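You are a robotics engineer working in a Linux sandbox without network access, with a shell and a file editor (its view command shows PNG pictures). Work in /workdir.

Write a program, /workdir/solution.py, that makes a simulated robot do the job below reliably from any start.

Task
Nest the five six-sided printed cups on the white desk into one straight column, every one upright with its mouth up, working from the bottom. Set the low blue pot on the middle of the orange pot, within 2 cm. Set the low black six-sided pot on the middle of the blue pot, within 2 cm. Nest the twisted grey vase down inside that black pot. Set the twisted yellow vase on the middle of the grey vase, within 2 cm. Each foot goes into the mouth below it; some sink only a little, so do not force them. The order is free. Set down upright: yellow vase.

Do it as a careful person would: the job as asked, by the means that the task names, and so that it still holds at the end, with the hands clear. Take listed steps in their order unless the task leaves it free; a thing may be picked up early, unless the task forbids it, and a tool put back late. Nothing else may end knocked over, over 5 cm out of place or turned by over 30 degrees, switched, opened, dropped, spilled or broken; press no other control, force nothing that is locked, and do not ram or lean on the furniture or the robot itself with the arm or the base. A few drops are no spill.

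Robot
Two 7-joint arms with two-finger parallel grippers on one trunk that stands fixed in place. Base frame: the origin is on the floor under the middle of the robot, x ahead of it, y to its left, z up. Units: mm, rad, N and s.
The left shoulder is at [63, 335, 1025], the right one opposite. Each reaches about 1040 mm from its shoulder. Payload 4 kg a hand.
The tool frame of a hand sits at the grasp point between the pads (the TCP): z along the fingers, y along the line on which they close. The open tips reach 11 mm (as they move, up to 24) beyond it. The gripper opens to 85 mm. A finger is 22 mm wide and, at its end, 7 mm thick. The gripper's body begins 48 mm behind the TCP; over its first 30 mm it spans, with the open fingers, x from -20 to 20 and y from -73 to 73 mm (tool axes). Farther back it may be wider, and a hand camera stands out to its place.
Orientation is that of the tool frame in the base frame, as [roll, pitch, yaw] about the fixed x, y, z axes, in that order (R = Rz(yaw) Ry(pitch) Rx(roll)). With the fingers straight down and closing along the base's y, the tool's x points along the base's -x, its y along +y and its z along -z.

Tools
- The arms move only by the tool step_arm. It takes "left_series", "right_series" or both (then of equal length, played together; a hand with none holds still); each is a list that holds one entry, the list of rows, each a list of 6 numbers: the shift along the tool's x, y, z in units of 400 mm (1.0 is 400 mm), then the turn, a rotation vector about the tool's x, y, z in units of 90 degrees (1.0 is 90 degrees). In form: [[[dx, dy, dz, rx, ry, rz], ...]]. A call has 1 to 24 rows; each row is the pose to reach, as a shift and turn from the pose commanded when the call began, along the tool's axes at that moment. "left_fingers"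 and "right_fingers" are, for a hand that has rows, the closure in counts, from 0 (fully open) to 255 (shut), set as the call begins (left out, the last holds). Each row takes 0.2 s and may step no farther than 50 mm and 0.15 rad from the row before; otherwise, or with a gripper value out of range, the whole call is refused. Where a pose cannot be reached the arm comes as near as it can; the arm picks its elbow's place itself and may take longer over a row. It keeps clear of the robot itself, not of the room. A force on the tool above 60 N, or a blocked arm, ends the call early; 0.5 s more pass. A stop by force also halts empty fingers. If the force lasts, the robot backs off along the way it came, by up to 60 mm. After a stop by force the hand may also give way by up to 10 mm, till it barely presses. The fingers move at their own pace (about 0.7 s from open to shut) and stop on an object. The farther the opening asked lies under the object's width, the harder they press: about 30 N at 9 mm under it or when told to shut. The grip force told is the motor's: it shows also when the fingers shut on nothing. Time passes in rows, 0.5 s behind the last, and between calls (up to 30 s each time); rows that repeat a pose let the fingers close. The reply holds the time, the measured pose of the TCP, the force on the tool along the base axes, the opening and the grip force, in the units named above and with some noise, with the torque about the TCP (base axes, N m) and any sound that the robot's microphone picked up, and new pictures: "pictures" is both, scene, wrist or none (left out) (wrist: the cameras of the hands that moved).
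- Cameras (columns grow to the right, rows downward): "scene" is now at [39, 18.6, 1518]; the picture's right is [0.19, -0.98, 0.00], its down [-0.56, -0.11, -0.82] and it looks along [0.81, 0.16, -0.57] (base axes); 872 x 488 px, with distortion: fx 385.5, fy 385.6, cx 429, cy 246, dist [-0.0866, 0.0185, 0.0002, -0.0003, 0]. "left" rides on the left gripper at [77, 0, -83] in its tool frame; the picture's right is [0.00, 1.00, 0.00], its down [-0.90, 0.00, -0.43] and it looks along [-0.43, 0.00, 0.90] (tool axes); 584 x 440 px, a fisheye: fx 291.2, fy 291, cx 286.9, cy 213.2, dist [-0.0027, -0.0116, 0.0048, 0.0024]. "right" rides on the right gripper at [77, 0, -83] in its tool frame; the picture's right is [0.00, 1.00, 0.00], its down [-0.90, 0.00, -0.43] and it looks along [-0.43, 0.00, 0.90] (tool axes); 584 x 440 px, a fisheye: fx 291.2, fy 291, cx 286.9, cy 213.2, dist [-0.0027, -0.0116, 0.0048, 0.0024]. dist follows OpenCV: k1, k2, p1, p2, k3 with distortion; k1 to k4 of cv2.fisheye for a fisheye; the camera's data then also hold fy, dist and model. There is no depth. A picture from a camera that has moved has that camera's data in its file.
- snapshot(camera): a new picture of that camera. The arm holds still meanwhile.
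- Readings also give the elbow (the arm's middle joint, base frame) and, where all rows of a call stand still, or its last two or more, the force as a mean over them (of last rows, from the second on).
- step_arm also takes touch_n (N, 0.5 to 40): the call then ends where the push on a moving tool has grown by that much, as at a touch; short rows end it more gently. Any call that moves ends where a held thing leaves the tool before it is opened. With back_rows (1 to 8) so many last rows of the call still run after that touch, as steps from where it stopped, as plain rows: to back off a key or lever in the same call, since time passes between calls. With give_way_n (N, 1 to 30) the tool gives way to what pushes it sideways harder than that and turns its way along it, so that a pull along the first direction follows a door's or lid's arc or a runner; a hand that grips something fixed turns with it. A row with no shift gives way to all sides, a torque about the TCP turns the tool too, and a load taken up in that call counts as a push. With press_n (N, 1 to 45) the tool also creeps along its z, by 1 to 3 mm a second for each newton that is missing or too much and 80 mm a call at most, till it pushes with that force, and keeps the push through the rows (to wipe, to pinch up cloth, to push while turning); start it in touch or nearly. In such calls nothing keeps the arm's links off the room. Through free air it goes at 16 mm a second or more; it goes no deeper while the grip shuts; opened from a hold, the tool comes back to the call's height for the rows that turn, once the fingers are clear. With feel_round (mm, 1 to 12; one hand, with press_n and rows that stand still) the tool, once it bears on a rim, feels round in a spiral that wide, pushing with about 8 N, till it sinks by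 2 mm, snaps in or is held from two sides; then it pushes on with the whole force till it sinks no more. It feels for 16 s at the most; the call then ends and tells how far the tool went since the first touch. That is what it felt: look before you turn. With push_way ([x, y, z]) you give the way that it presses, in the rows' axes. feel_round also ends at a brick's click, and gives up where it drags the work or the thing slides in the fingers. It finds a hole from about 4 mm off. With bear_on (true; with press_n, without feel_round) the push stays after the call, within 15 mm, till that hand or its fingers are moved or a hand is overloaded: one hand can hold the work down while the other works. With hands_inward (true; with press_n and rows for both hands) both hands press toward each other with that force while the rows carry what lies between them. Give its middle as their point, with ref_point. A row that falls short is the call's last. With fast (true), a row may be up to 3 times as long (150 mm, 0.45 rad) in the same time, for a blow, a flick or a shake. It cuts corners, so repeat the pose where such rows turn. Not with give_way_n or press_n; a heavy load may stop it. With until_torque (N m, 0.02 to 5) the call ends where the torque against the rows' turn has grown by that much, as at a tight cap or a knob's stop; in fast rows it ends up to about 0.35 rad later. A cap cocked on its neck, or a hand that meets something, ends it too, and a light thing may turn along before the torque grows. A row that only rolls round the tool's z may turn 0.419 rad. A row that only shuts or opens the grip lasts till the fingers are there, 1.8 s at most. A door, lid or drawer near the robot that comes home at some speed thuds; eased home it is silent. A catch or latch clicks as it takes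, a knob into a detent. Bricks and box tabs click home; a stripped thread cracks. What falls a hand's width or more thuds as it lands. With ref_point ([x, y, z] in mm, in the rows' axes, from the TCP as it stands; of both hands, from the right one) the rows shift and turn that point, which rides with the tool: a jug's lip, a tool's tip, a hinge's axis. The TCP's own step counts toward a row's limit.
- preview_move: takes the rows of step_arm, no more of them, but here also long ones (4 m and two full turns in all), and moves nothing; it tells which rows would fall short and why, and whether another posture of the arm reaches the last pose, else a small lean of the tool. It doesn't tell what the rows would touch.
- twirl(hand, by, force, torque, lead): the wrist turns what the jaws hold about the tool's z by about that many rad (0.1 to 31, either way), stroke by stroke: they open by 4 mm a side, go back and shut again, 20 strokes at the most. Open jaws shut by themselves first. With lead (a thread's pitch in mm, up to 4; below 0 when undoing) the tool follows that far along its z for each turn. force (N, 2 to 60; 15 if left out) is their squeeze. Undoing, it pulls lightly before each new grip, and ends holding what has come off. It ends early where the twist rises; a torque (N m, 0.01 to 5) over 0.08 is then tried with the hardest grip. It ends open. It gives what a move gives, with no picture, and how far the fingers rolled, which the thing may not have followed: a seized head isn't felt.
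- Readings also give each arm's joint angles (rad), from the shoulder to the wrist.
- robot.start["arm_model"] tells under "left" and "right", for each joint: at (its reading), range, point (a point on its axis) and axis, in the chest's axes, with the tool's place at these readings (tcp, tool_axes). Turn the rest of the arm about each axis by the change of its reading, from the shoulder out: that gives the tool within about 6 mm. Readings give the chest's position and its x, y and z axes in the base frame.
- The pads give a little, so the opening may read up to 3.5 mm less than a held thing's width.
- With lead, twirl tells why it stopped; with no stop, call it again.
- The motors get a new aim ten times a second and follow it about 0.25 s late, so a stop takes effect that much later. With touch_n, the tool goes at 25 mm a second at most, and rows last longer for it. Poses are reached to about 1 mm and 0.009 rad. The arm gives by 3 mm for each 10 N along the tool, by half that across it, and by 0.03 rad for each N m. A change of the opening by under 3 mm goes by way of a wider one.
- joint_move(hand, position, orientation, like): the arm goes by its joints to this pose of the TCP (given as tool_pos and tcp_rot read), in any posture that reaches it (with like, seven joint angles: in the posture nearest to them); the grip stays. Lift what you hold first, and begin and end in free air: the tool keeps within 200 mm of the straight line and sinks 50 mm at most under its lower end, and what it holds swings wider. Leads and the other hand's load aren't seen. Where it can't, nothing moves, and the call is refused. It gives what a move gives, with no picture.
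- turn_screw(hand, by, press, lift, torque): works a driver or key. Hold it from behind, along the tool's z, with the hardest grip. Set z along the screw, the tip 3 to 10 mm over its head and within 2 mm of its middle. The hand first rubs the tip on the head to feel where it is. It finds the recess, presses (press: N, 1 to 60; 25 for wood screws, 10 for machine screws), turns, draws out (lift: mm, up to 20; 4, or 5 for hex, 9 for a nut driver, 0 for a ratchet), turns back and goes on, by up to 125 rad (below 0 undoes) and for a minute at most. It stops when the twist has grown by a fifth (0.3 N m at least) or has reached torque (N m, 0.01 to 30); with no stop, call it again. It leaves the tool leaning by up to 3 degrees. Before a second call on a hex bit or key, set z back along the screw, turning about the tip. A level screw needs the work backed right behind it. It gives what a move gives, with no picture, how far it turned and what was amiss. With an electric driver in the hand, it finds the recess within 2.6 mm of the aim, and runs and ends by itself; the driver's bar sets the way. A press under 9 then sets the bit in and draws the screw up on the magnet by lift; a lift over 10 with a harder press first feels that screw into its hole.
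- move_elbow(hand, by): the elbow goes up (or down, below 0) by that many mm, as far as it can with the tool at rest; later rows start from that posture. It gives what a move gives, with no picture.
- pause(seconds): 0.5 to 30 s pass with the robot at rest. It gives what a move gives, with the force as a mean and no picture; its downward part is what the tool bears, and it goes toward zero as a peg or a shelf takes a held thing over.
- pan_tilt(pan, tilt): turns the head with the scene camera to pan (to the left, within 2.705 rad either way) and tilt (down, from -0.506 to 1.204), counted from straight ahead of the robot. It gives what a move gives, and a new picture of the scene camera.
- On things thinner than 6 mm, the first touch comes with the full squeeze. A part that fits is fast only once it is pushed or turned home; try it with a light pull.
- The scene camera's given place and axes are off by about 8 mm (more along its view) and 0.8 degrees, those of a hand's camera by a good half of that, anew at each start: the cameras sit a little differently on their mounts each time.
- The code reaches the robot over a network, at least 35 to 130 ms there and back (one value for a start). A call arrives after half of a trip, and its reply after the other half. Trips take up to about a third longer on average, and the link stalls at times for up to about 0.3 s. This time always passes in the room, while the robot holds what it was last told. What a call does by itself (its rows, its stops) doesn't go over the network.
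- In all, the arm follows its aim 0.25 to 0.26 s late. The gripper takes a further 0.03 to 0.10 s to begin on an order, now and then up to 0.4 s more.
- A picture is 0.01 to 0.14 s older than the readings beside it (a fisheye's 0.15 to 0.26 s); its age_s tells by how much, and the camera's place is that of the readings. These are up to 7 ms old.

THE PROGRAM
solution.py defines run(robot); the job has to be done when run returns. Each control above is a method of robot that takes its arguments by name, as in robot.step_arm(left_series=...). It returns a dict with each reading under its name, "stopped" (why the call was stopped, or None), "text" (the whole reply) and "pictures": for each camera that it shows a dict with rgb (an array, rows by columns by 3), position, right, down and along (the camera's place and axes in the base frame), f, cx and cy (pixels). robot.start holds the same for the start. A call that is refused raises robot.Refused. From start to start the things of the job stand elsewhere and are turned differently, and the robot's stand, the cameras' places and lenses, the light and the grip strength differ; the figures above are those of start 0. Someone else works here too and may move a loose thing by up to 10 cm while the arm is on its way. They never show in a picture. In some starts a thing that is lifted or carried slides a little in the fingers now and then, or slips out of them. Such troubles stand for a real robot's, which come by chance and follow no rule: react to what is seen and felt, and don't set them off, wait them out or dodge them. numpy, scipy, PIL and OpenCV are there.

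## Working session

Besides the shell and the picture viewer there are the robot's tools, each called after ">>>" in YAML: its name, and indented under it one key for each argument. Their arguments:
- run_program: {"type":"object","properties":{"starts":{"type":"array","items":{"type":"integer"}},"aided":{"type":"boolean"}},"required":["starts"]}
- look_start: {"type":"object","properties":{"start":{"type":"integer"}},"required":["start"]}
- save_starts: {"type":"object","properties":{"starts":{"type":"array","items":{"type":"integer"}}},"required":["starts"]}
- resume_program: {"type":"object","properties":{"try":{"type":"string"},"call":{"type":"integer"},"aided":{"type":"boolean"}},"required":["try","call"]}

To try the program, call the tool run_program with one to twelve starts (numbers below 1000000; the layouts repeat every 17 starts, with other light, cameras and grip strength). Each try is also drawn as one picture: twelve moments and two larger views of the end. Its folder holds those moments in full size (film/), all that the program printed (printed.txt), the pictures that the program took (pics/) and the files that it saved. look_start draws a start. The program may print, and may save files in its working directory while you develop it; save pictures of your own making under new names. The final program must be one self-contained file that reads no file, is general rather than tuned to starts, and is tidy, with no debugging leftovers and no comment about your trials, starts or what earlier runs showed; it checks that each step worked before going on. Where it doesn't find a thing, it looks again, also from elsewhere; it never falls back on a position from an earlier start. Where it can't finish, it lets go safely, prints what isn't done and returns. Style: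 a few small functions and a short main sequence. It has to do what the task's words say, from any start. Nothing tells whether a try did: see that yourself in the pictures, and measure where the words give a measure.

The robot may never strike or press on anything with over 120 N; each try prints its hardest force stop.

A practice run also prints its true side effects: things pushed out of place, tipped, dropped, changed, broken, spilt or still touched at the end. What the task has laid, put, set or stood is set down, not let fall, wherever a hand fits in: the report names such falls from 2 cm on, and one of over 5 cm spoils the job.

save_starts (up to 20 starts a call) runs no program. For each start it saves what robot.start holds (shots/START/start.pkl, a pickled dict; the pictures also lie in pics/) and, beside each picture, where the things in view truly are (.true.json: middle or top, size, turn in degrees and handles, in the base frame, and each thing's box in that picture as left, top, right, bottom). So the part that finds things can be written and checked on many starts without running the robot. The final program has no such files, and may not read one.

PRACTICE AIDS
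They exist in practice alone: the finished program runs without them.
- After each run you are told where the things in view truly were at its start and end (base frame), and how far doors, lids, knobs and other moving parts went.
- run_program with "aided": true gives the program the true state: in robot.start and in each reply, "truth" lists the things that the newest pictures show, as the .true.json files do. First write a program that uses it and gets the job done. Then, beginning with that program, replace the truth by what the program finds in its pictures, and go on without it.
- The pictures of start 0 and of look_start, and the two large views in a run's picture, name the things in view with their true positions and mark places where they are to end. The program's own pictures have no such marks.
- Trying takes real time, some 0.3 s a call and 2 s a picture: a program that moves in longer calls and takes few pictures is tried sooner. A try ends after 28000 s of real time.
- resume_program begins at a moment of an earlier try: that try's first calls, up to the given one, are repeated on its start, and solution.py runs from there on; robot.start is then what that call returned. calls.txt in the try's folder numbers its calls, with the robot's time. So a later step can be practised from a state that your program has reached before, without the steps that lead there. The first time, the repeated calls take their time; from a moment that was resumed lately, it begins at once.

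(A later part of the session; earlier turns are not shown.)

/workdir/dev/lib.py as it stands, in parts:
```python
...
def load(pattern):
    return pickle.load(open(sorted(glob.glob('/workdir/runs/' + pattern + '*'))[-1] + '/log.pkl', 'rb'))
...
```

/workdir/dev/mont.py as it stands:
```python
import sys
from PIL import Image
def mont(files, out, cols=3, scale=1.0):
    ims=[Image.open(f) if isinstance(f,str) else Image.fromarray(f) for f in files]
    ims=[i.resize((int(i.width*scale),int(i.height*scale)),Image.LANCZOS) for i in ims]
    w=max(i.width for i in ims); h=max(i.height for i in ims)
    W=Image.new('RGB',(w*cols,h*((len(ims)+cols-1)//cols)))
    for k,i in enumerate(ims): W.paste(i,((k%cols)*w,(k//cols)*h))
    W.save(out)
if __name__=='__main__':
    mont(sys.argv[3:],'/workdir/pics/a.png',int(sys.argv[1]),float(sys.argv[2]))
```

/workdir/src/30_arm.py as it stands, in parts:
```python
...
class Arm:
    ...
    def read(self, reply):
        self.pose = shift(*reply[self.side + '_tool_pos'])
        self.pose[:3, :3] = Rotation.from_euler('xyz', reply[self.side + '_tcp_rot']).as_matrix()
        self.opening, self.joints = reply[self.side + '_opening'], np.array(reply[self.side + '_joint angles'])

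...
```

>>> run_program:
  starts: [309,310,311,312,313,314,315,316,317]

```text
start 309: the program ran to its end; ended at 194 s after 109 calls; force stops 0; side effects: none; picture: runs/023_start309/film.png
truly, at the start (base frame, mm): printed pot middle [599.0, 346.0, 817.0], turned -62.0 degrees; printed pot middle [586.0, 5.0, 817.0], turned 20.0 degrees; printed pot middle [682.0, -278.0, 817.0], turned 144.0 degrees; printed vase middle [616.0, 213.0, 829.0], turned 32.0 degrees; printed vase middle [714.0, 59.0, 843.0], turned -102.0 degrees
truly, at the end (base frame, mm): printed pot middle [588.0, 3.0, 862.0], turned -55.0 degrees; printed pot middle [588.0, 3.0, 817.0], turned 20.0 degrees; printed pot middle [589.0, 3.0, 906.0], turned 170.0 degrees; printed vase middle [589.0, 3.0, 921.0], turned 36.0 degrees; printed vase middle [590.0, 3.0, 998.0], turned -106.0 degrees
the blue cup has moved

start 310: the program ran to its end; ended at 243 s after 132 calls; force stops 0; side effects: none; picture: runs/023_start310/film.png
truly, at the start (base frame, mm): printed pot middle [715.0, -10.0, 817.0], turned 169.0 degrees; printed pot middle [703.0, -113.0, 817.0], turned 80.0 degrees; printed pot middle [698.0, -285.0, 817.0], turned 35.0 degrees; printed vase middle [683.0, 328.0, 829.0], turned -69.0 degrees; printed vase middle [864.0, -103.0, 843.0], turned 80.0 degrees
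truly, at the end (base frame, mm): printed pot middle [704.0, -114.0, 862.0], turned 157.0 degrees; printed pot middle [703.0, -114.0, 817.0], turned 82.0 degrees; printed pot middle [705.0, -114.0, 906.0], turned 52.0 degrees; printed vase middle [705.0, -114.0, 921.0], turned -112.0 degrees; printed vase middle [706.0, -114.0, 998.0], turned 76.0 degrees
the blue cup has moved
the blue cup has moved
the right arm stopped: stopped in row 4 (right hand): the held thing left the tool; the commanded pose is now the measured one

start 311: the program crashed; ended at 5 s after 1 calls; force stops 0; side effects: none; picture: runs/023_start311/film.png
truly, at the start (base frame, mm): printed pot middle [670.0, 228.0, 817.0], turned 42.0 degrees; printed pot middle [648.0, 5.0, 817.0], turned 154.0 degrees; printed pot middle [652.0, -413.0, 817.0], turned -147.0 degrees; printed vase middle [674.0, 398.0, 829.0], turned 103.0 degrees; printed vase middle [834.0, -4.0, 843.0], turned 50.0 degrees
truly, at the end (base frame, mm): printed pot middle [670.0, 228.0, 817.0], turned 42.0 degrees; printed pot middle [648.0, 5.0, 817.0], turned 154.0 degrees; printed pot middle [652.0, -413.0, 817.0], turned -147.0 degrees; printed vase middle [674.0, 398.0, 829.0], turned 103.0 degrees; printed vase middle [834.0, -4.0, 843.0], turned 50.0 degrees
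k
    self.travel(arm, arm.rest)
    ~~~~~~~~~~~^^^^^^^^^^^^^^^
  File "solution.py", line 698, in travel
    self.park(other)
    ~~~~~~~~~^^^^^^^
  File "solution.py", line 775, in park
    self.travel(arm, arm.rest)
    ~~~~~~~~~~~^^^^^^^^^^^^^^^
  File "solution.py", line 698, in travel
    self.park(other)
    ~~~~~~~~~^^^^^^^
  File "solution.py", line 775, in park
    self.travel(arm, arm.rest)
    ~~~~~~~~~~~^^^^^^^^^^^^^^^
  File "solution.py", line 698, in travel
    self.park(other)
    ~~~~~~~~~^^^^^^^
  File "solution.py", line 775, in park
    self.travel(arm, arm.rest)
    ~~~~~~~~~~~^^^^^^^^^^^^^^^
  File "solution.py", line 698, in travel
    self.park(other)
    ~~~~~~~~~^^^^^^^
  File "solution.py", line 775, in park
    self.travel(arm, arm.rest)
    ~~~~~~~~~~~^^^^^^^^^^^^^^^
  File "solution.py", line 698, in travel
    self.park(other)
    ~~~~~~~~~^^^^^^^
  File "solution.py", line 775, in park
    self.travel(arm, arm.rest)
    ~~~~~~~~~~~^^^^^^^^^^^^^^^
  File "solution.py", line 698, in travel
    self.park(other)
    ~~~~~~~~~^^^^^^^
  File "solution.py", line 775, in park
    self.travel(arm, arm.rest)
    ~~~~~~~~~~~^^^^^^^^^^^^^^^
  File "solution.py", line 698, in travel
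    self.park(other)
    ~~~~~~~~~^^^^^^^
  File "solution.py", line 775, in park
    self.travel(arm, arm.rest)
    ~~~~~~~~~~~^^^^^^^^^^^^^^^
  File "solution.py", line 698, in travel
    self.park(other)
    ~~~~~~~~~^^^^^^^
  File "solution.py", line 775, in park
    self.travel(arm, arm.rest)
    ~~~~~~~~~~~^^^^^^^^^^^^^^^
  File "solution.py", line 698, in travel
    self.park(other)
    ~~~~~~~~~^^^^^^^
  File "solution.py", line 775, in park
    self.travel(arm, arm.rest)
    ~~~~~~~~~~~^^^^^^^^^^^^^^^
  File "solution.py", line 698, in travel
    self.park(other)
    ~~~~~~~~~^^^^^^^
  File "solution.py", line 775, in park
    self.travel(arm, arm.rest)
    ~~~~~~~~~~~^^^^^^^^^^^^^^^
  File "solution.py", line 697, in travel
    if other is not arm and not other.parked():
                                ~~~~~~~~~~~~^^
  File "solution.py", line 449, in parked
    return np.linalg.norm(place(self.aim) - place(self.rest)) < 10
           ~~~~~~~~~~~~~~^^^^^^^^^^^^^^^^^^^^^^^^^^^^^^^^^^^^
    if isComplexType(x.dtype.type):
       ~~~~~~~~~~~~~^^^^^^^^^^^^^^
RecursionError: maximum recursion depth exceeded

start 312: the program ran to its end; ended at 275 s after 139 calls; force stops 0; side effects: none; picture: runs/023_start312/film.png
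truly, at the start (base frame, mm): printed pot middle [701.0, 135.0, 817.0], turned 79.0 degrees; printed pot middle [890.0, -13.0, 817.0], turned -77.0 degrees; printed pot middle [714.0, -262.0, 817.0], turned -140.0 degrees; printed vase middle [783.0, 277.0, 829.0], turned 35.0 degrees; printed vase middle [846.0, 105.0, 843.0], turned 52.0 degrees
truly, at the end (base frame, mm): printed pot middle [887.0, -15.0, 862.0], turned 61.0 degrees; printed pot middle [886.0, -15.0, 817.0], turned -74.0 degrees; printed pot middle [888.0, -15.0, 906.0], turned -134.0 degrees; printed vase middle [888.0, -15.0, 921.0], turned 32.0 degrees; printed vase middle [888.0, -16.0, 998.0], turned 54.0 degrees
the left arm stopped: stopped in row 16 (left hand): the held thing left the tool; the commanded pose is now the measured one

start 313: the program ran to its end; ended at 192 s after 105 calls; force stops 0; side effects: none; picture: runs/023_start313/film.png
truly, at the start (base frame, mm): printed pot middle [644.0, 29.0, 817.0], turned 12.0 degrees; printed pot middle [818.0, -24.0, 817.0], turned 45.0 degrees; printed pot middle [648.0, -313.0, 817.0], turned 176.0 degrees; printed vase middle [746.0, 298.0, 829.0], turned -176.0 degrees; printed vase middle [776.0, 152.0, 843.0], turned 10.0 degrees
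truly, at the end (base frame, mm): printed pot middle [820.0, -23.0, 862.0], turned 2.0 degrees; printed pot middle [820.0, -23.0, 817.0], turned 47.0 degrees; printed pot middle [820.0, -23.0, 906.0], turned -163.0 degrees; printed vase middle [820.0, -23.0, 921.0], turned 151.0 degrees; printed vase middle [820.0, -24.0, 996.0], turned 13.0 degrees

start 314: the program ran to its end; ended at 175 s after 100 calls; force stops 0; side effects: none; picture: runs/023_start314/film.png
truly, at the start (base frame, mm): printed pot middle [798.0, -82.0, 817.0], turned -33.0 degrees; printed pot middle [661.0, -198.0, 817.0], turned -83.0 degrees; printed pot middle [633.0, -319.0, 817.0], turned -94.0 degrees; printed vase middle [774.0, 246.0, 829.0], turned 66.0 degrees; printed vase middle [848.0, 130.0, 843.0], turned -179.0 degrees
truly, at the end (base frame, mm): printed pot middle [661.0, -197.0, 862.0], turned -38.0 degrees; printed pot middle [661.0, -197.0, 817.0], turned -83.0 degrees; printed pot middle [662.0, -197.0, 906.0], turned -83.0 degrees; printed vase middle [662.0, -197.0, 921.0], turned 23.0 degrees; printed vase middle [663.0, -196.0, 997.0], turned 152.0 degrees

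start 315: the program crashed; ended at 3 s after 1 calls; force stops 0; side effects: none; picture: runs/023_start315/film.png
truly, at the start (base frame, mm): printed pot middle [695.0, 5.0, 817.0], turned 120.0 degrees; printed pot middle [847.0, -125.0, 817.0], turned -18.0 degrees; printed pot middle [742.0, -549.0, 817.0], turned -160.0 degrees; printed vase middle [751.0, 123.0, 829.0], turned -16.0 degrees; printed vase middle [853.0, -4.0, 843.0], turned -144.0 degrees
truly, at the end (base frame, mm): printed pot middle [695.0, 5.0, 817.0], turned 120.0 degrees; printed pot middle [847.0, -125.0, 817.0], turned -18.0 degrees; printed pot middle [742.0, -549.0, 817.0], turned -160.0 degrees; printed vase middle [751.0, 123.0, 829.0], turned -16.0 degrees; printed vase middle [853.0, -4.0, 843.0], turned -144.0 degrees
k
    self.travel(arm, arm.rest)
    ~~~~~~~~~~~^^^^^^^^^^^^^^^
  File "solution.py", line 698, in travel
    self.park(other)
    ~~~~~~~~~^^^^^^^
  File "solution.py", line 775, in park
    self.travel(arm, arm.rest)
    ~~~~~~~~~~~^^^^^^^^^^^^^^^
  File "solution.py", line 698, in travel
    self.park(other)
    ~~~~~~~~~^^^^^^^
  File "solution.py", line 775, in park
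    self.travel(arm, arm.rest)
    ~~~~~~~~~~~^^^^^^^^^^^^^^^
  File "solution.py", line 698, in travel
    self.park(other)
    ~~~~~~~~~^^^^^^^
  File "solution.py", line 775, in park
    self.travel(arm, arm.rest)
    ~~~~~~~~~~~^^^^^^^^^^^^^^^
  File "solution.py", line 698, in travel
    self.park(other)
    ~~~~~~~~~^^^^^^^
  File "solution.py", line 775, in park
    self.travel(arm, arm.rest)
    ~~~~~~~~~~~^^^^^^^^^^^^^^^
  File "solution.py", line 698, in travel
    self.park(other)
    ~~~~~~~~~^^^^^^^
  File "solution.py", line 775, in park
    self.travel(arm, arm.rest)
    ~~~~~~~~~~~^^^^^^^^^^^^^^^
  File "solution.py", line 698, in travel
    self.park(other)
    ~~~~~~~~~^^^^^^^
  File "solution.py", line 775, in park
    self.travel(arm, arm.rest)
    ~~~~~~~~~~~^^^^^^^^^^^^^^^
  File "solution.py", line 698, in travel
    self.park(other)
    ~~~~~~~~~^^^^^^^
  File "solution.py", line 775, in park
    self.travel(arm, arm.rest)
    ~~~~~~~~~~~^^^^^^^^^^^^^^^
  File "solution.py", line 698, in travel
    self.park(other)
    ~~~~~~~~~^^^^^^^
  File "solution.py", line 775, in park
    self.travel(arm, arm.rest)
    ~~~~~~~~~~~^^^^^^^^^^^^^^^
  File "solution.py", line 698, in travel
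    self.park(other)
    ~~~~~~~~~^^^^^^^
  File "solution.py", line 775, in park
    self.travel(arm, arm.rest)
    ~~~~~~~~~~~^^^^^^^^^^^^^^^
  File "solution.py", line 698, in travel
    self.park(other)
    ~~~~~~~~~^^^^^^^
  File "solution.py", line 775, in park
    self.travel(arm, arm.rest)
    ~~~~~~~~~~~^^^^^^^^^^^^^^^
  File "solution.py", line 697, in travel
    if other is not arm and not other.parked():
                                ~~~~~~~~~~~~^^
  File "solution.py", line 449, in parked
    return np.linalg.norm(place(self.aim) - place(self.rest)) < 10
           ~~~~~~~~~~~~~~^^^^^^^^^^^^^^^^^^^^^^^^^^^^^^^^^^^^
    if isComplexType(x.dtype.type):
       ~~~~~~~~~~~~~^^^^^^^^^^^^^^
RecursionError: maximum recursion depth exceeded

start 316: the program ran to its end; ended at 309 s after 181 calls; force stops 0; side effects: g printed vase tipped; g printed vase on the floor; picture: runs/023_start316/film.png
truly, at the start (base frame, mm): printed pot middle [697.0, 41.0, 817.0], turned 151.0 degrees; printed pot middle [712.0, -138.0, 817.0], turned 38.0 degrees; printed pot middle [754.0, -337.0, 817.0], turned 10.0 degrees; printed vase middle [807.0, 185.0, 829.0], turned 81.0 degrees; printed vase middle [879.0, -68.0, 843.0], turned 121.0 degrees
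truly, at the end (base frame, mm): printed pot middle [714.0, -137.0, 862.0], turned 143.0 degrees; printed pot middle [713.0, -138.0, 817.0], turned 38.0 degrees; printed pot middle [714.0, -137.0, 906.0], turned 38.0 degrees; printed vase middle [715.0, -137.0, 921.0], turned 55.0 degrees; printed vase middle [571.0, 102.0, 28.0], turned 88.0 degrees
the left arm stopped: stopped in row 15 (left hand): the held thing left the tool; the commanded pose is now the measured one
the yellow cup is not to be seen
the yellow cup is not to be seen
not done: the yellow cup is not in the column

start 317: the program ran to its end; ended at 179 s after 100 calls; force stops 0; side effects: none; picture: runs/023_start317/film.png
truly, at the start (base frame, mm): printed pot middle [643.0, 62.0, 817.0], turned -159.0 degrees; printed pot middle [759.0, -72.0, 817.0], turned -26.0 degrees; printed pot middle [642.0, -180.0, 817.0], turned -38.0 degrees; printed vase middle [671.0, 349.0, 829.0], turned -40.0 degrees; printed vase middle [688.0, 227.0, 843.0], turned -76.0 degrees
truly, at the end (base frame, mm): printed pot middle [760.0, -71.0, 862.0], turned -160.0 degrees; printed pot middle [760.0, -71.0, 817.0], turned -25.0 degrees; printed pot middle [760.0, -71.0, 906.0], turned -26.0 degrees; printed vase middle [761.0, -71.0, 921.0], turned -71.0 degrees; printed vase middle [761.0, -70.0, 996.0], turned -90.0 degrees
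```

```bash
cd /workdir; for n in 311 315; do echo "== $n"; head -5 runs/023_start$n/printed.txt | cut -c1-400; cat runs/023_start$n/calls.txt; ls runs/023_start$n/pics; done; cat runs/023_start316/calls.txt | sed -n '84,112p' | tr '\n' ';'; ls runs/023_start316/pics | grep png | tr '\n' ' '
```

```text
== 311
the left arm stopped: it fell short
Traceback (most recent call last):
1 5.5 s step_arm
000_left.json
000_left.png
000_right.json
000_right.png
000_scene.json
000_scene.png
== 315
the left arm stopped: it fell short
Traceback (most recent call last):
1 3.0 s step_arm
000_left.json
000_left.png
000_right.json
000_right.png
000_scene.json
000_scene.png
84 156.7 s snapshot;85 158.6 s step_arm;86 160.0 s step_arm;87 160.1 s snapshot;88 164.6 s step_arm;89 166.6 s step_arm;90 170.7 s step_arm;91 171.8 s pan_tilt;92 171.9 s snapshot;93 172.0 s snapshot;94 176.7 s step_arm;95 176.8 s snapshot;96 178.9 s step_arm;97 179.0 s snapshot;98 183.2 s step_arm;99 186.9 s step_arm;100 187.1 s snapshot;101 189.1 s step_arm;102 189.2 s snapshot;103 192.1 s step_arm;104 192.2 s snapshot;105 194.3 s step_arm;106 194.4 s snapshot;107 198.9 s step_arm;108 201.7 s step_arm;109 201.8 s snapshot;110 203.8 s step_arm;111 203.9 s snapshot;112 206.6 s step_arm;000_left.png 000_right.png 000_scene.png 007_scene.png 008_left.png 009_right.png 012_right.png 014_right.png 017_right.png 020_right.png 023_right.png 025_right.png 029_right.png 033_right.png 037_scene.png 038_left.png 039_right.png 042_right.png 044_right.png 047_right.png 050_right.png 053_right.png 055_right.png 059_right.png 063_right.png 065_scene.png 066_left.png 067_right.png 070_left.png 072_left.png 075_left.png 078_left.png 081_left.png 083_left.png 088_left.png 092_left.png 095_scene.png 096_left.png 097_right.png 099_left.png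 102_left.png 104_left.png 107_left.png 112_scene.png 113_left.png 114_right.png 116_right.png 118_right.png 122_left.png 124_left.png 126_left.png 129_left.png 132_right.png 134_right.png 137_right.png 139_right.png 142_left.png 144_left.png 147_left.png 149_left.png 152_right.png 154_right.png 157_right.png 159_right.png 161_scene.png 162_left.png 163_right.png 165_right.png 167_right.png 171_left.png 173_left.png 175_left.png 177_left.png 181_right.png 183_right.png 185_right.png 187_right.png 190_left.png 193_left.png 195_left.png 197_left.png 200_right.png 202_right.png 205_right.png 207_right.png 209_scene.png 210_left.png 211_right.png 
```

>>> save_starts:
  starts: [311,315]

```text
shots/311: start.pkl, pics/000_scene.true.json, pics/000_right.true.json, pics/000_left.true.json
shots/315: start.pkl, pics/000_scene.true.json, pics/000_right.true.json, pics/000_left.true.json
```

View /workdir/runs/023_start311/film.png

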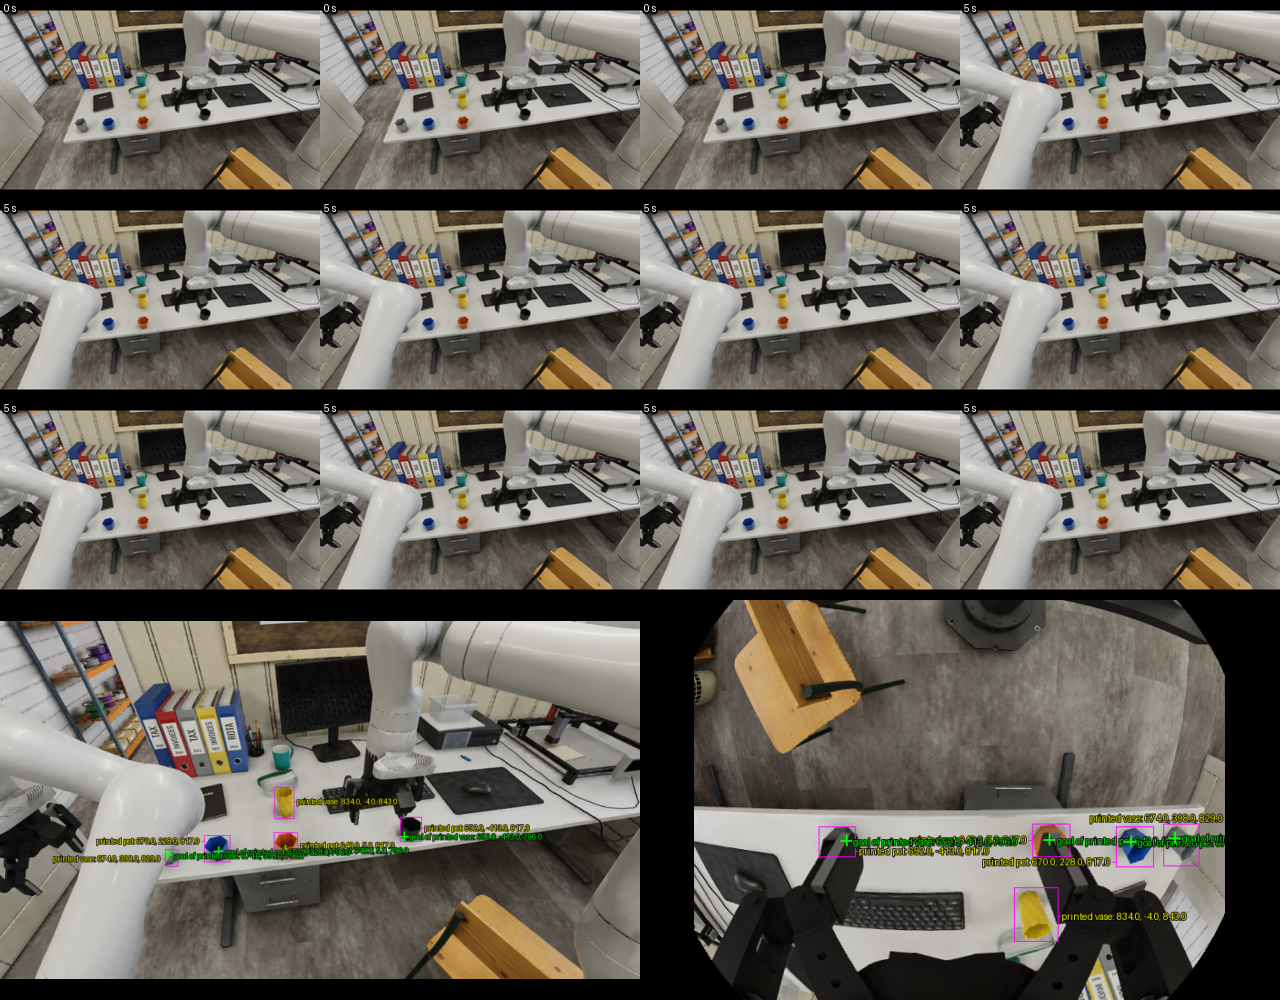

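```bash
cd /workdir; cat > dev/st.py <<'E'
exec(open('/workdir/dev/lib.py').read())
S = {}
for f in glob.glob('/workdir/shots/*/start.pkl'): S[int(f.split('/')[-2])] = pickle.load(open(f, 'rb'))
import os
if os.path.exists('/workdir/dev/starts.pkl'): C = pickle.load(open('/workdir/dev/starts.pkl', 'rb'))
else:
    C = {}
    for f in glob.glob('/workdir/runs/0[12]*/log.pkl'):
        s = pickle.load(open(f, 'rb'))['start']; C[int(f.split('start')[1].split('/')[0])] = {k: v for k, v in s.items() if k != 'pictures'}
    C = {k: v for k, v in C.items() if v['t'] < 1}
    pickle.dump(C, open('/workdir/dev/starts.pkl', 'wb'))
S = {**C, **S}
if __name__ == '__main__':
  for n in sorted(S):
    s = S[n]
    print(n, *[f"{k[0]} {np.round(s[k + '_tool_pos']).astype(int)} {np.round(s[k + '_tcp_rot'], 1)} {np.round(s[k + '_joint angles'], 1)}" for k in ('left', 'right')])
E
python3 dev/st.py | tr -s ' ' | cut -c1-170
```

```text
0 l [ 352 132 1170] [ 3.1 0. -3.1] [ 0.5 0.1 -0.1 1.4 0. 1.7 2.5] r [ 434 -152 1087] [3.1 0. 3.1] [-0.1 0.3 -0.7 1.4 0.2 1.5 2.5]
1 l [ 361 105 1172] [-3.1 0. 3.1] [ 0.6 0.2 -0. 1.3 0. 1.7 2.5] r [ 398 -230 1144] [3.1 0. 3.1] [-0.7 0.4 -1.5 1.4 0.4 1.7 2.4]
2 l [ 427 169 1145] [-3.1 0. 3.1] [-0.2 0.3 -0.9 1.3 0.2 1.6 2.5] r [ 347 -146 1167] [-3.1 0. 3.1] [ 0.4 0.1 -0.2 1.4 0. 1.7 2.6]
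3 l [ 412 204 1165] [3.1 0. 3.1] [-0.3 0.2 -0.8 1.3 0.2 1.7 2.6] r [ 352 -134 1162] [-3.1 0. -3.1] [ 0.5 0.1 -0.1 1.4 0. 1.7 2.5]
4 l [ 429 165 1128] [3.1 0. 3.1] [-0. 0.3 -0.6 1.3 0.2 1.6 2.6] r [ 334 -173 1182] [3.1 0. 3.1] [ 0.4 0. -0.1 1.4 0. 1.7 2.6]
5 l [ 391 242 1152] [3.1 0. 3.1] [-0. 0.1 -0.3 1.4 0. 1.6 2.9] r [ 425 -176 1089] [-3.1 0. 3.1] [-0.2 0.3 -0.8 1.5 0.2 1.5 2.6]
6 l [ 403 222 1148] [-3.1 0. -3.1] [-0.3 0.2 -0.7 1.4 0.1 1.6 2.7] r [ 354 -129 1156] [3.1 0. 3.1] [ 0.5 0.1 -0.1 1.4 0. 1.6 2.5]
7 l [ 434 152 1114] [3.1 0. 3.1] [ 0. 0.3 -0.6 1.3 0.2 1.6 2.5] r [ 360 -108 1163] [-3.1 0. 3.1] [ 0.6 0.1 -0. 1.3 0. 1.7 2.5]
8 l [ 447 108 1086] [-3.1 0. -3.1] [ 0.2 0.4 -0.5 1.3 0.2 1.5 2.5] r [ 407 -214 1170] [3.1 0. 3.1] [-0.4 0.2 -0.9 1.3 0.2 1.7 2.7]
9 l [ 368 77 1156] [3.1 0. 3.1] [ 0.4 0.2 -0.3 1.3 0.1 1.7 2.4] r [ 384 -254 1125] [-3.1 0. 3.1] [ 2.2 -0.5 1.3 1.6 0.5 1.7 2.3]
10 l [ 433 153 1134] [ 3.1 0. -3.1] [ 0. 0.3 -0.6 1.3 0.2 1.6 2.6] r [ 404 -220 1132] [ 3.1 0. -3.1] [-0.7 0.4 -1.4 1.4 0.4 1.6 2.4]
11 l [ 379 261 1190] [3.1 0. 3.1] [ 2.2 -0.5 1.2 1.4 0.5 1.9 2.3] r [ 357 -118 1185] [3.1 0. 3.1] [ 0.6 0.1 -0. 1.3 0. 1.7 2.5]
12 l [ 349 140 1156] [-3.1 0. 3.1] [ 0.2 0.1 -0.4 1.4 0. 1.6 2.5] r [ 426 -173 1109] [ 3.1 0. -3.1] [-0.3 0.3 -0.9 1.4 0.3 1.5 2.5]
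13 l [ 419 190 1084] [ 3.1 0. -3.1] [-0.2 0.2 -0.7 1.5 0.2 1.4 2.6] r [ 437 -143 1132] [3.1 0. 3.1] [ 0.1 0.3 -0.6 1.3 0.2 1.6 2.5]
14 l [ 415 199 1135] [-3.1 0. -3.1] [-0. 0.2 -0.5 1.4 0.1 1.6 2.7] r [ 420 -187 1124] [-3.1 0. 3.1] [-0.3 0.3 -0.9 1.4 0.2 1.6 2.5]
15 l [ 411 206 1127] [-3.1 0. -3.1] [ 0.1 0.1 -0.2 1.4 0. 1.6 2.8] r [ 411 -206 1100] [-3.1 0. -3.1] [-0.5 0.3 -1.1 1.5 0.2 1.5 2.6]
16 l [ 348 144 1172] [3.1 0. 3.1] [ 0.4 0.1 -0.1 1.4 0. 1.7 2.6] r [ 439 -137 1141] [ 3.1 0. -3.1] [ 0.1 0.3 -0.5 1.2 0.2 1.6 2.5]
21 l [ 345 150 1182] [-3.1 0. 3.1] [0.6 0.1 0. 1.4 0. 1.7 2.6] r [ 425 -176 1088] [3.1 0. 3.1] [-0.3 0.3 -0.9 1.5 0.2 1.5 2.5]
201 l [ 428 167 1112] [-3.1 0. -3.1] [-0. 0.3 -0.6 1.4 0.1 1.5 2.6] r [ 410 -208 1132] [-3.1 0. -3.1] [-0.5 0.3 -1.2 1.4 0.3 1.6 2.5]
202 l [ 340 162 1171] [3.1 0. 3.1] [ 0.3 0. -0.3 1.4 0. 1.7 2.6] r [ 426 -173 1126] [3.1 0. 3.1] [-0.1 0.3 -0.6 1.4 0.2 1.6 2.6]
203 l [ 435 149 1114] [3.1 0. 3.1] [ 0.1 0.3 -0.5 1.3 0.1 1.6 2.6] r [ 359 -114 1172] [-3.1 0. -3.1] [ 0.5 0.1 -0.1 1.3 0. 1.7 2.5]
204 l [ 427 171 1089] [-3.1 0. -3.1] [-0.3 0.4 -1.1 1.5 0.3 1.5 2.4] r [ 351 -134 1160] [-3.1 0. -3.1] [ 0.5 0.1 -0.1 1.4 0. 1.7 2.5]
205 l [ 441 131 1103] [-3.1 0. 3.1] [ 0.1 0.3 -0.5 1.3 0.2 1.5 2.5] r [ 426 -173 1128] [ 3.1 0. -3.1] [-0.1 0.3 -0.6 1.4 0.2 1.6 2.6]
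206 l [ 417 194 1092] [-3.1 0. -3.1] [-0.1 0.2 -0.5 1.5 0.1 1.5 2.7] r [ 347 -144 1176] [3.1 0. 3.1] [ 0.5 0.1 -0. 1.4 0. 1.7 2.6]
207 l [ 395 237 1119] [ 3.1 0. -3.1] [ 2.3 -0.6 1.3 1.6 0.6 1.7 2.2] r [ 435 -150 1101] [-3.1 0. -3.1] [ 0. 0.3 -0.6 1.4 0.2 1.5 2.5]
208 l [ 348 143 1188] [-3.1 0. 3.1] [ 0.6 0.1 -0. 1.3 0. 1.7 2.6] r [ 337 -168 1190] [ 3.1 0. -3.1] [ 0.5 0. -0. 1.4 0. 1.7 2.6]
209 l [ 422 182 1139] [3.1 0. 3.1] [ 0.1 0.2 -0.4 1.3 0.1 1.6 2.7] r [ 348 -143 1188] [-3.1 0. 3.1] [ 0.6 0.1 -0. 1.3 0. 1.7 2.6]
210 l [ 350 138 1180] [-3.1 0. 3.1] [ 0.6 0.1 -0. 1.3 0. 1.7 2.6] r [ 428 -168 1147] [3.1 0. 3.1] [-0.1 0.3 -0.7 1.3 0.2 1.6 2.6]
211 l [ 413 203 1100] [ 3.1 0. -3.1] [-0.1 0.2 -0.6 1.5 0.1 1.5 2.7] r [ 433 -155 1121] [3.1 0. 3.1] [ 0. 0.3 -0.6 1.3 0.2 1.6 2.6]
212 l [ 347 145 1166] [ 3.1 0. -3.1] [ 0.4 0.1 -0.1 1.4 0. 1.7 2.6] r [ 429 -164 1098] [ 3.1 0. -3.1] [-0.2 0.3 -0.8 1.4 0.2 1.5 2.5]
213 l [ 455 67 1125] [-3.1 0. -3.1] [ 0.4 0.4 -0.3 1.1 0.1 1.6 2.5] r [ 379 -261 1132] [3.1 0. 3.1] [ 2.1 -0.5 1.3 1.6 0.5 1.7 2.3]
214 l [ 444 118 1061] [-3.1 0. -3.1] [ 0.1 0.4 -0.7 1.4 0.2 1.4 2.4] r [ 464 -283 1104] [-3.1 0. -3.1] [-0.7 0.5 -1.4 1.4 0.5 1.6 2.5]
215 l [ 420 187 1123] [-3.1 0. -3.1] [-0.3 0.3 -1. 1.4 0.3 1.6 2.5] r [ 451 -88 1120] [-3.1 0. -3.1] [ 0.3 0.4 -0.4 1.2 0.1 1.6 2.5]
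216 l [ 348 143 1188] [ 3.1 0. -3.1] [ 0.4 0.1 -0.1 1.3 0. 1.7 2.6] r [ 409 -211 1173] [3.1 0. 3.1] [-0.4 0.2 -1. 1.3 0.2 1.7 2.6]
217 l [ 413 202 1096] [3.1 0. 3.1] [-0.2 0.2 -0.7 1.5 0.1 1.5 2.7] r [ 348 -144 1157] [-3.1 0. -3.1] [ 0.1 0.1 -0.5 1.4 0. 1.6 2.5]
218 l [ 404 220 1122] [ 3.1 0. -3.1] [-0.6 0.3 -1.1 1.5 0.2 1.6 2.6] r [ 355 -124 1171] [-3.1 0. -3.1] [ 0.5 0.1 -0.1 1.3 0. 1.7 2.5]
221 l [ 432 158 1120] [ 3.1 0. -3.1] [ 0.1 0.3 -0.4 1.3 0.1 1.6 2.6] r [ 438 -141 1126] [-3.1 0. -3.1] [ 0.1 0.3 -0.6 1.3 0.2 1.6 2.5]
222 l [ 435 148 1142] [3.1 0. 3.1] [ 0. 0.3 -0.6 1.2 0.2 1.6 2.5] r [ 416 -196 1119] [-3.1 0. 3.1] [-0.5 0.3 -1.2 1.4 0.3 1.6 2.5]
223 l [ 341 158 1188] [3.1 0. 3.1] [ 0.5 0. -0. 1.4 0. 1.7 2.6] r [ 338 -166 1175] [ 3.1 0. -3.1] [ 0.3 0. -0.2 1.4 0. 1.7 2.6]
226 l [ 415 197 1162] [ 3.1 0. -3.1] [ 0.1 0.2 -0.4 1.3 0.1 1.7 2.7] r [ 344 -153 1164] [ 3.1 0. -3.1] [ 0.2 0.1 -0.4 1.4 0. 1.7 2.6]
227 l [ 400 227 1116] [-3.1 0. 3.1] [-0.4 0.2 -0.8 1.5 0.1 1.5 2.7] r [ 440 -134 1115] [-3.1 0. -3.1] [ 0.1 0.3 -0.6 1.3 0.2 1.6 2.5]
231 l [ 358 115 1164] [3.1 0. 3.1] [ 0.5 0.1 -0.1 1.3 0. 1.7 2.5] r [ 428 -167 1096] [-3.1 0. -3.1] [-0.2 0.3 -0.8 1.4 0.2 1.5 2.5]
232 l [ 413 203 1113] [-3.1 0. -3.1] [-0.5 0.3 -1.1 1.5 0.3 1.5 2.5] r [ 449 -97 1094] [-3.1 0. -3.1] [ 0.3 0.4 -0.4 1.3 0.2 1.5 2.5]
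233 l [ 344 153 1166] [-3.1 0. 3.1] [ 0.2 0.1 -0.4 1.4 0. 1.7 2.6] r [ 401 -226 1111] [3.1 0. 3.1] [-0.7 0.4 -1.5 1.5 0.4 1.6 2.3]
234 l [ 400 227 1102] [ 3.1 0. -3.1] [-0.7 0.4 -1.4 1.5 0.4 1.5 2.5] r [ 351 -136 1185] [-3.1 0. 3.1] [ 0.6 0.1 0. 1.3 -0. 1.7 2.6]
235 l [ 430 163 1114] [-3.1 0. 3.1] [-0.1 0.3 -0.7 1.4 0.2 1.5 2.5] r [ 409 -210 1137] [ 3.1 0. -3.1] [-0.5 0.3 -1.2 1.4 0.3 1.6 2.5]
241 l [ 419 189 1098] [-3.1 0. 3.1] [-0.4 0.3 -1. 1.5 0.3 1.5 2.5] r [ 446 -114 1132] [ 3.1 0. -3.1] [ 0.2 0.3 -0.5 1.2 0.2 1.6 2.5]
242 l [ 425 176 1106] [-3.1 0. 3.1] [-0.2 0.3 -0.9 1.4 0.2 1.5 2.5] r [ 404 -219 1166] [-3.1 0. 3.1] [-0.4 0.2 -0.9 1.3 0.2 1.7 2.7]
243 l [ 402 224 1095] [3.1 0. 3.1] [-0.1 0.1 -0.4 1.6 0.1 1.4 2.8] r [ 364 -95 1168] [-3.1 0. 3.1] [ 0.6 0.2 -0. 1.3 0. 1.7 2.5]
244 l [ 409 210 1147] [ 3.1 0. -3.1] [-0.3 0.2 -0.7 1.4 0.1 1.6 2.7] r [ 419 -190 1124] [-3.1 0. -3.1] [-0.3 0.3 -0.9 1.4 0.2 1.6 2.5]
245 l [ 419 189 1131] [-3.1 0. -3.1] [-0.2 0.2 -0.7 1.4 0.1 1.6 2.6] r [ 348 -142 1176] [3.1 0. 3.1] [0.6 0.1 0. 1.4 0. 1.7 2.6]
246 l [ 363 99 1164] [-3.1 0. 3.1] [ 0.5 0.2 -0.1 1.3 0. 1.7 2.5] r [ 401 -226 1096] [3.1 0. 3.1] [-0.7 0.4 -1.4 1.6 0.4 1.5 2.4]
251 l [ 413 203 1129] [-3.1 0. 3.1] [-0.2 0.2 -0.7 1.4 0.1 1.6 2.7] r [ 432 -159 1118] [ 3.1 0. -3.1] [ 0. 0.3 -0.6 1.4 0.2 1.6 2.6]
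252 l [ 413 202 1152] [-3.1 0. 3.1] [ 0.1 0.2 -0.3 1.3 0.1 1.6 2.7] r [ 420 -187 1099] [-3.1 0. -3.1] [-0.2 0.3 -0.8 1.5 0.2 1.5 2.6]
253 l [ 436 145 1111] [-3.1 0. -3.1] [ 0.1 0.3 -0.5 1.3 0.1 1.5 2.6] r [ 436 -146 1136] [3.1 0. 3.1] [ 0. 0.3 -0.6 1.3 0.2 1.6 2.5]
254 l [ 432 158 1127] [-3.1 0. -3.1] [-0.1 0.3 -0.7 1.3 0.2 1.6 2.5] r [ 358 -115 1168] [3.1 0. 3.1] [ 0.6 0.1 -0.1 1.3 0. 1.7 2.5]
255 l [ 356 122 1146] [-3.1 0. -3.1] [ 0.2 0.1 -0.5 1.4 0.1 1.6 2.5] r [ 429 -166 1107] [-3.1 0. 3.1] [-0.1 0.3 -0.7 1.4 0.2 1.5 2.6]
256 l [ 438 142 1085] [-3.1 0. -3.1] [-0.1 0.3 -0.7 1.4 0.2 1.5 2.5] r [ 423 -181 1085] [ 3.1 0. -3.1] [-0.2 0.3 -0.7 1.5 0.2 1.4 2.6]
311 l [ 291 589 1087] [ 3.1 0. -3.1] [-0.6 0.1 0.2 1.6 -0. 1.4 -2.3] r [ 420 -187 1133] [3.1 0. 3.1] [-0.3 0.3 -0.9 1.4 0.2 1.6 2.6]
315 l [ 454 596 1061] [-3.1 0. -3.1] [-0.2 0.4 0.7 1.3 -0.3 1.5 -2.3] r [ 412 -205 1110] [3.1 0. 3.1] [-0.6 0.4 -1.3 1.5 0.4 1.6 2.4]
```

```bash
cd /workdir && ls && ls src dev && wc -l src/*.py solution.py && cat dev/build.sh
```

```text
dev
pics
runs
shots
solution.py
src
start0
dev:
a1.py
a2.py
a3.py
a4.py
ahead.py
b1.py
base.py
build.sh
bundle.pkl
bundle.py
calls.py
cam.py
e1.py
ev.py
false.pkl
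final_a.py
fing.py
fits.pkl
h1.py
h2.py
h3.py
hunts
hunts.py
j1.py
layouts.pkl
lib.py
mk.py
mock.py
mont.py
mounts.pkl
proxy.py
r222.py
replay.py
s1.py
slips.py
smoke.py
st.py
starts.pkl
sub.py
t1.py
t10.py
t11.py
t2.py
t3.py
t4.py
t5.py
t6.py
t7.py
t8.py
t9.py
toolcams.pkl
tr.py
v1.py
v2.py
x1.py
x2.py
x3.py
x4.py

src:
10_head.py
20_vision.py
30_arm.py
40_plan.py
50_job.py
   48 src/10_head.py
  285 src/20_vision.py
  133 src/30_arm.py
   65 src/40_plan.py
  320 src/50_job.py
  851 solution.py
 1702 total
#!/bin/bash
cd /workdir
cat src/[0-9]*.py "$@" > solution.py && python3 -c "import ast;ast.parse(open('solution.py').read())" && wc -l solution.py
```

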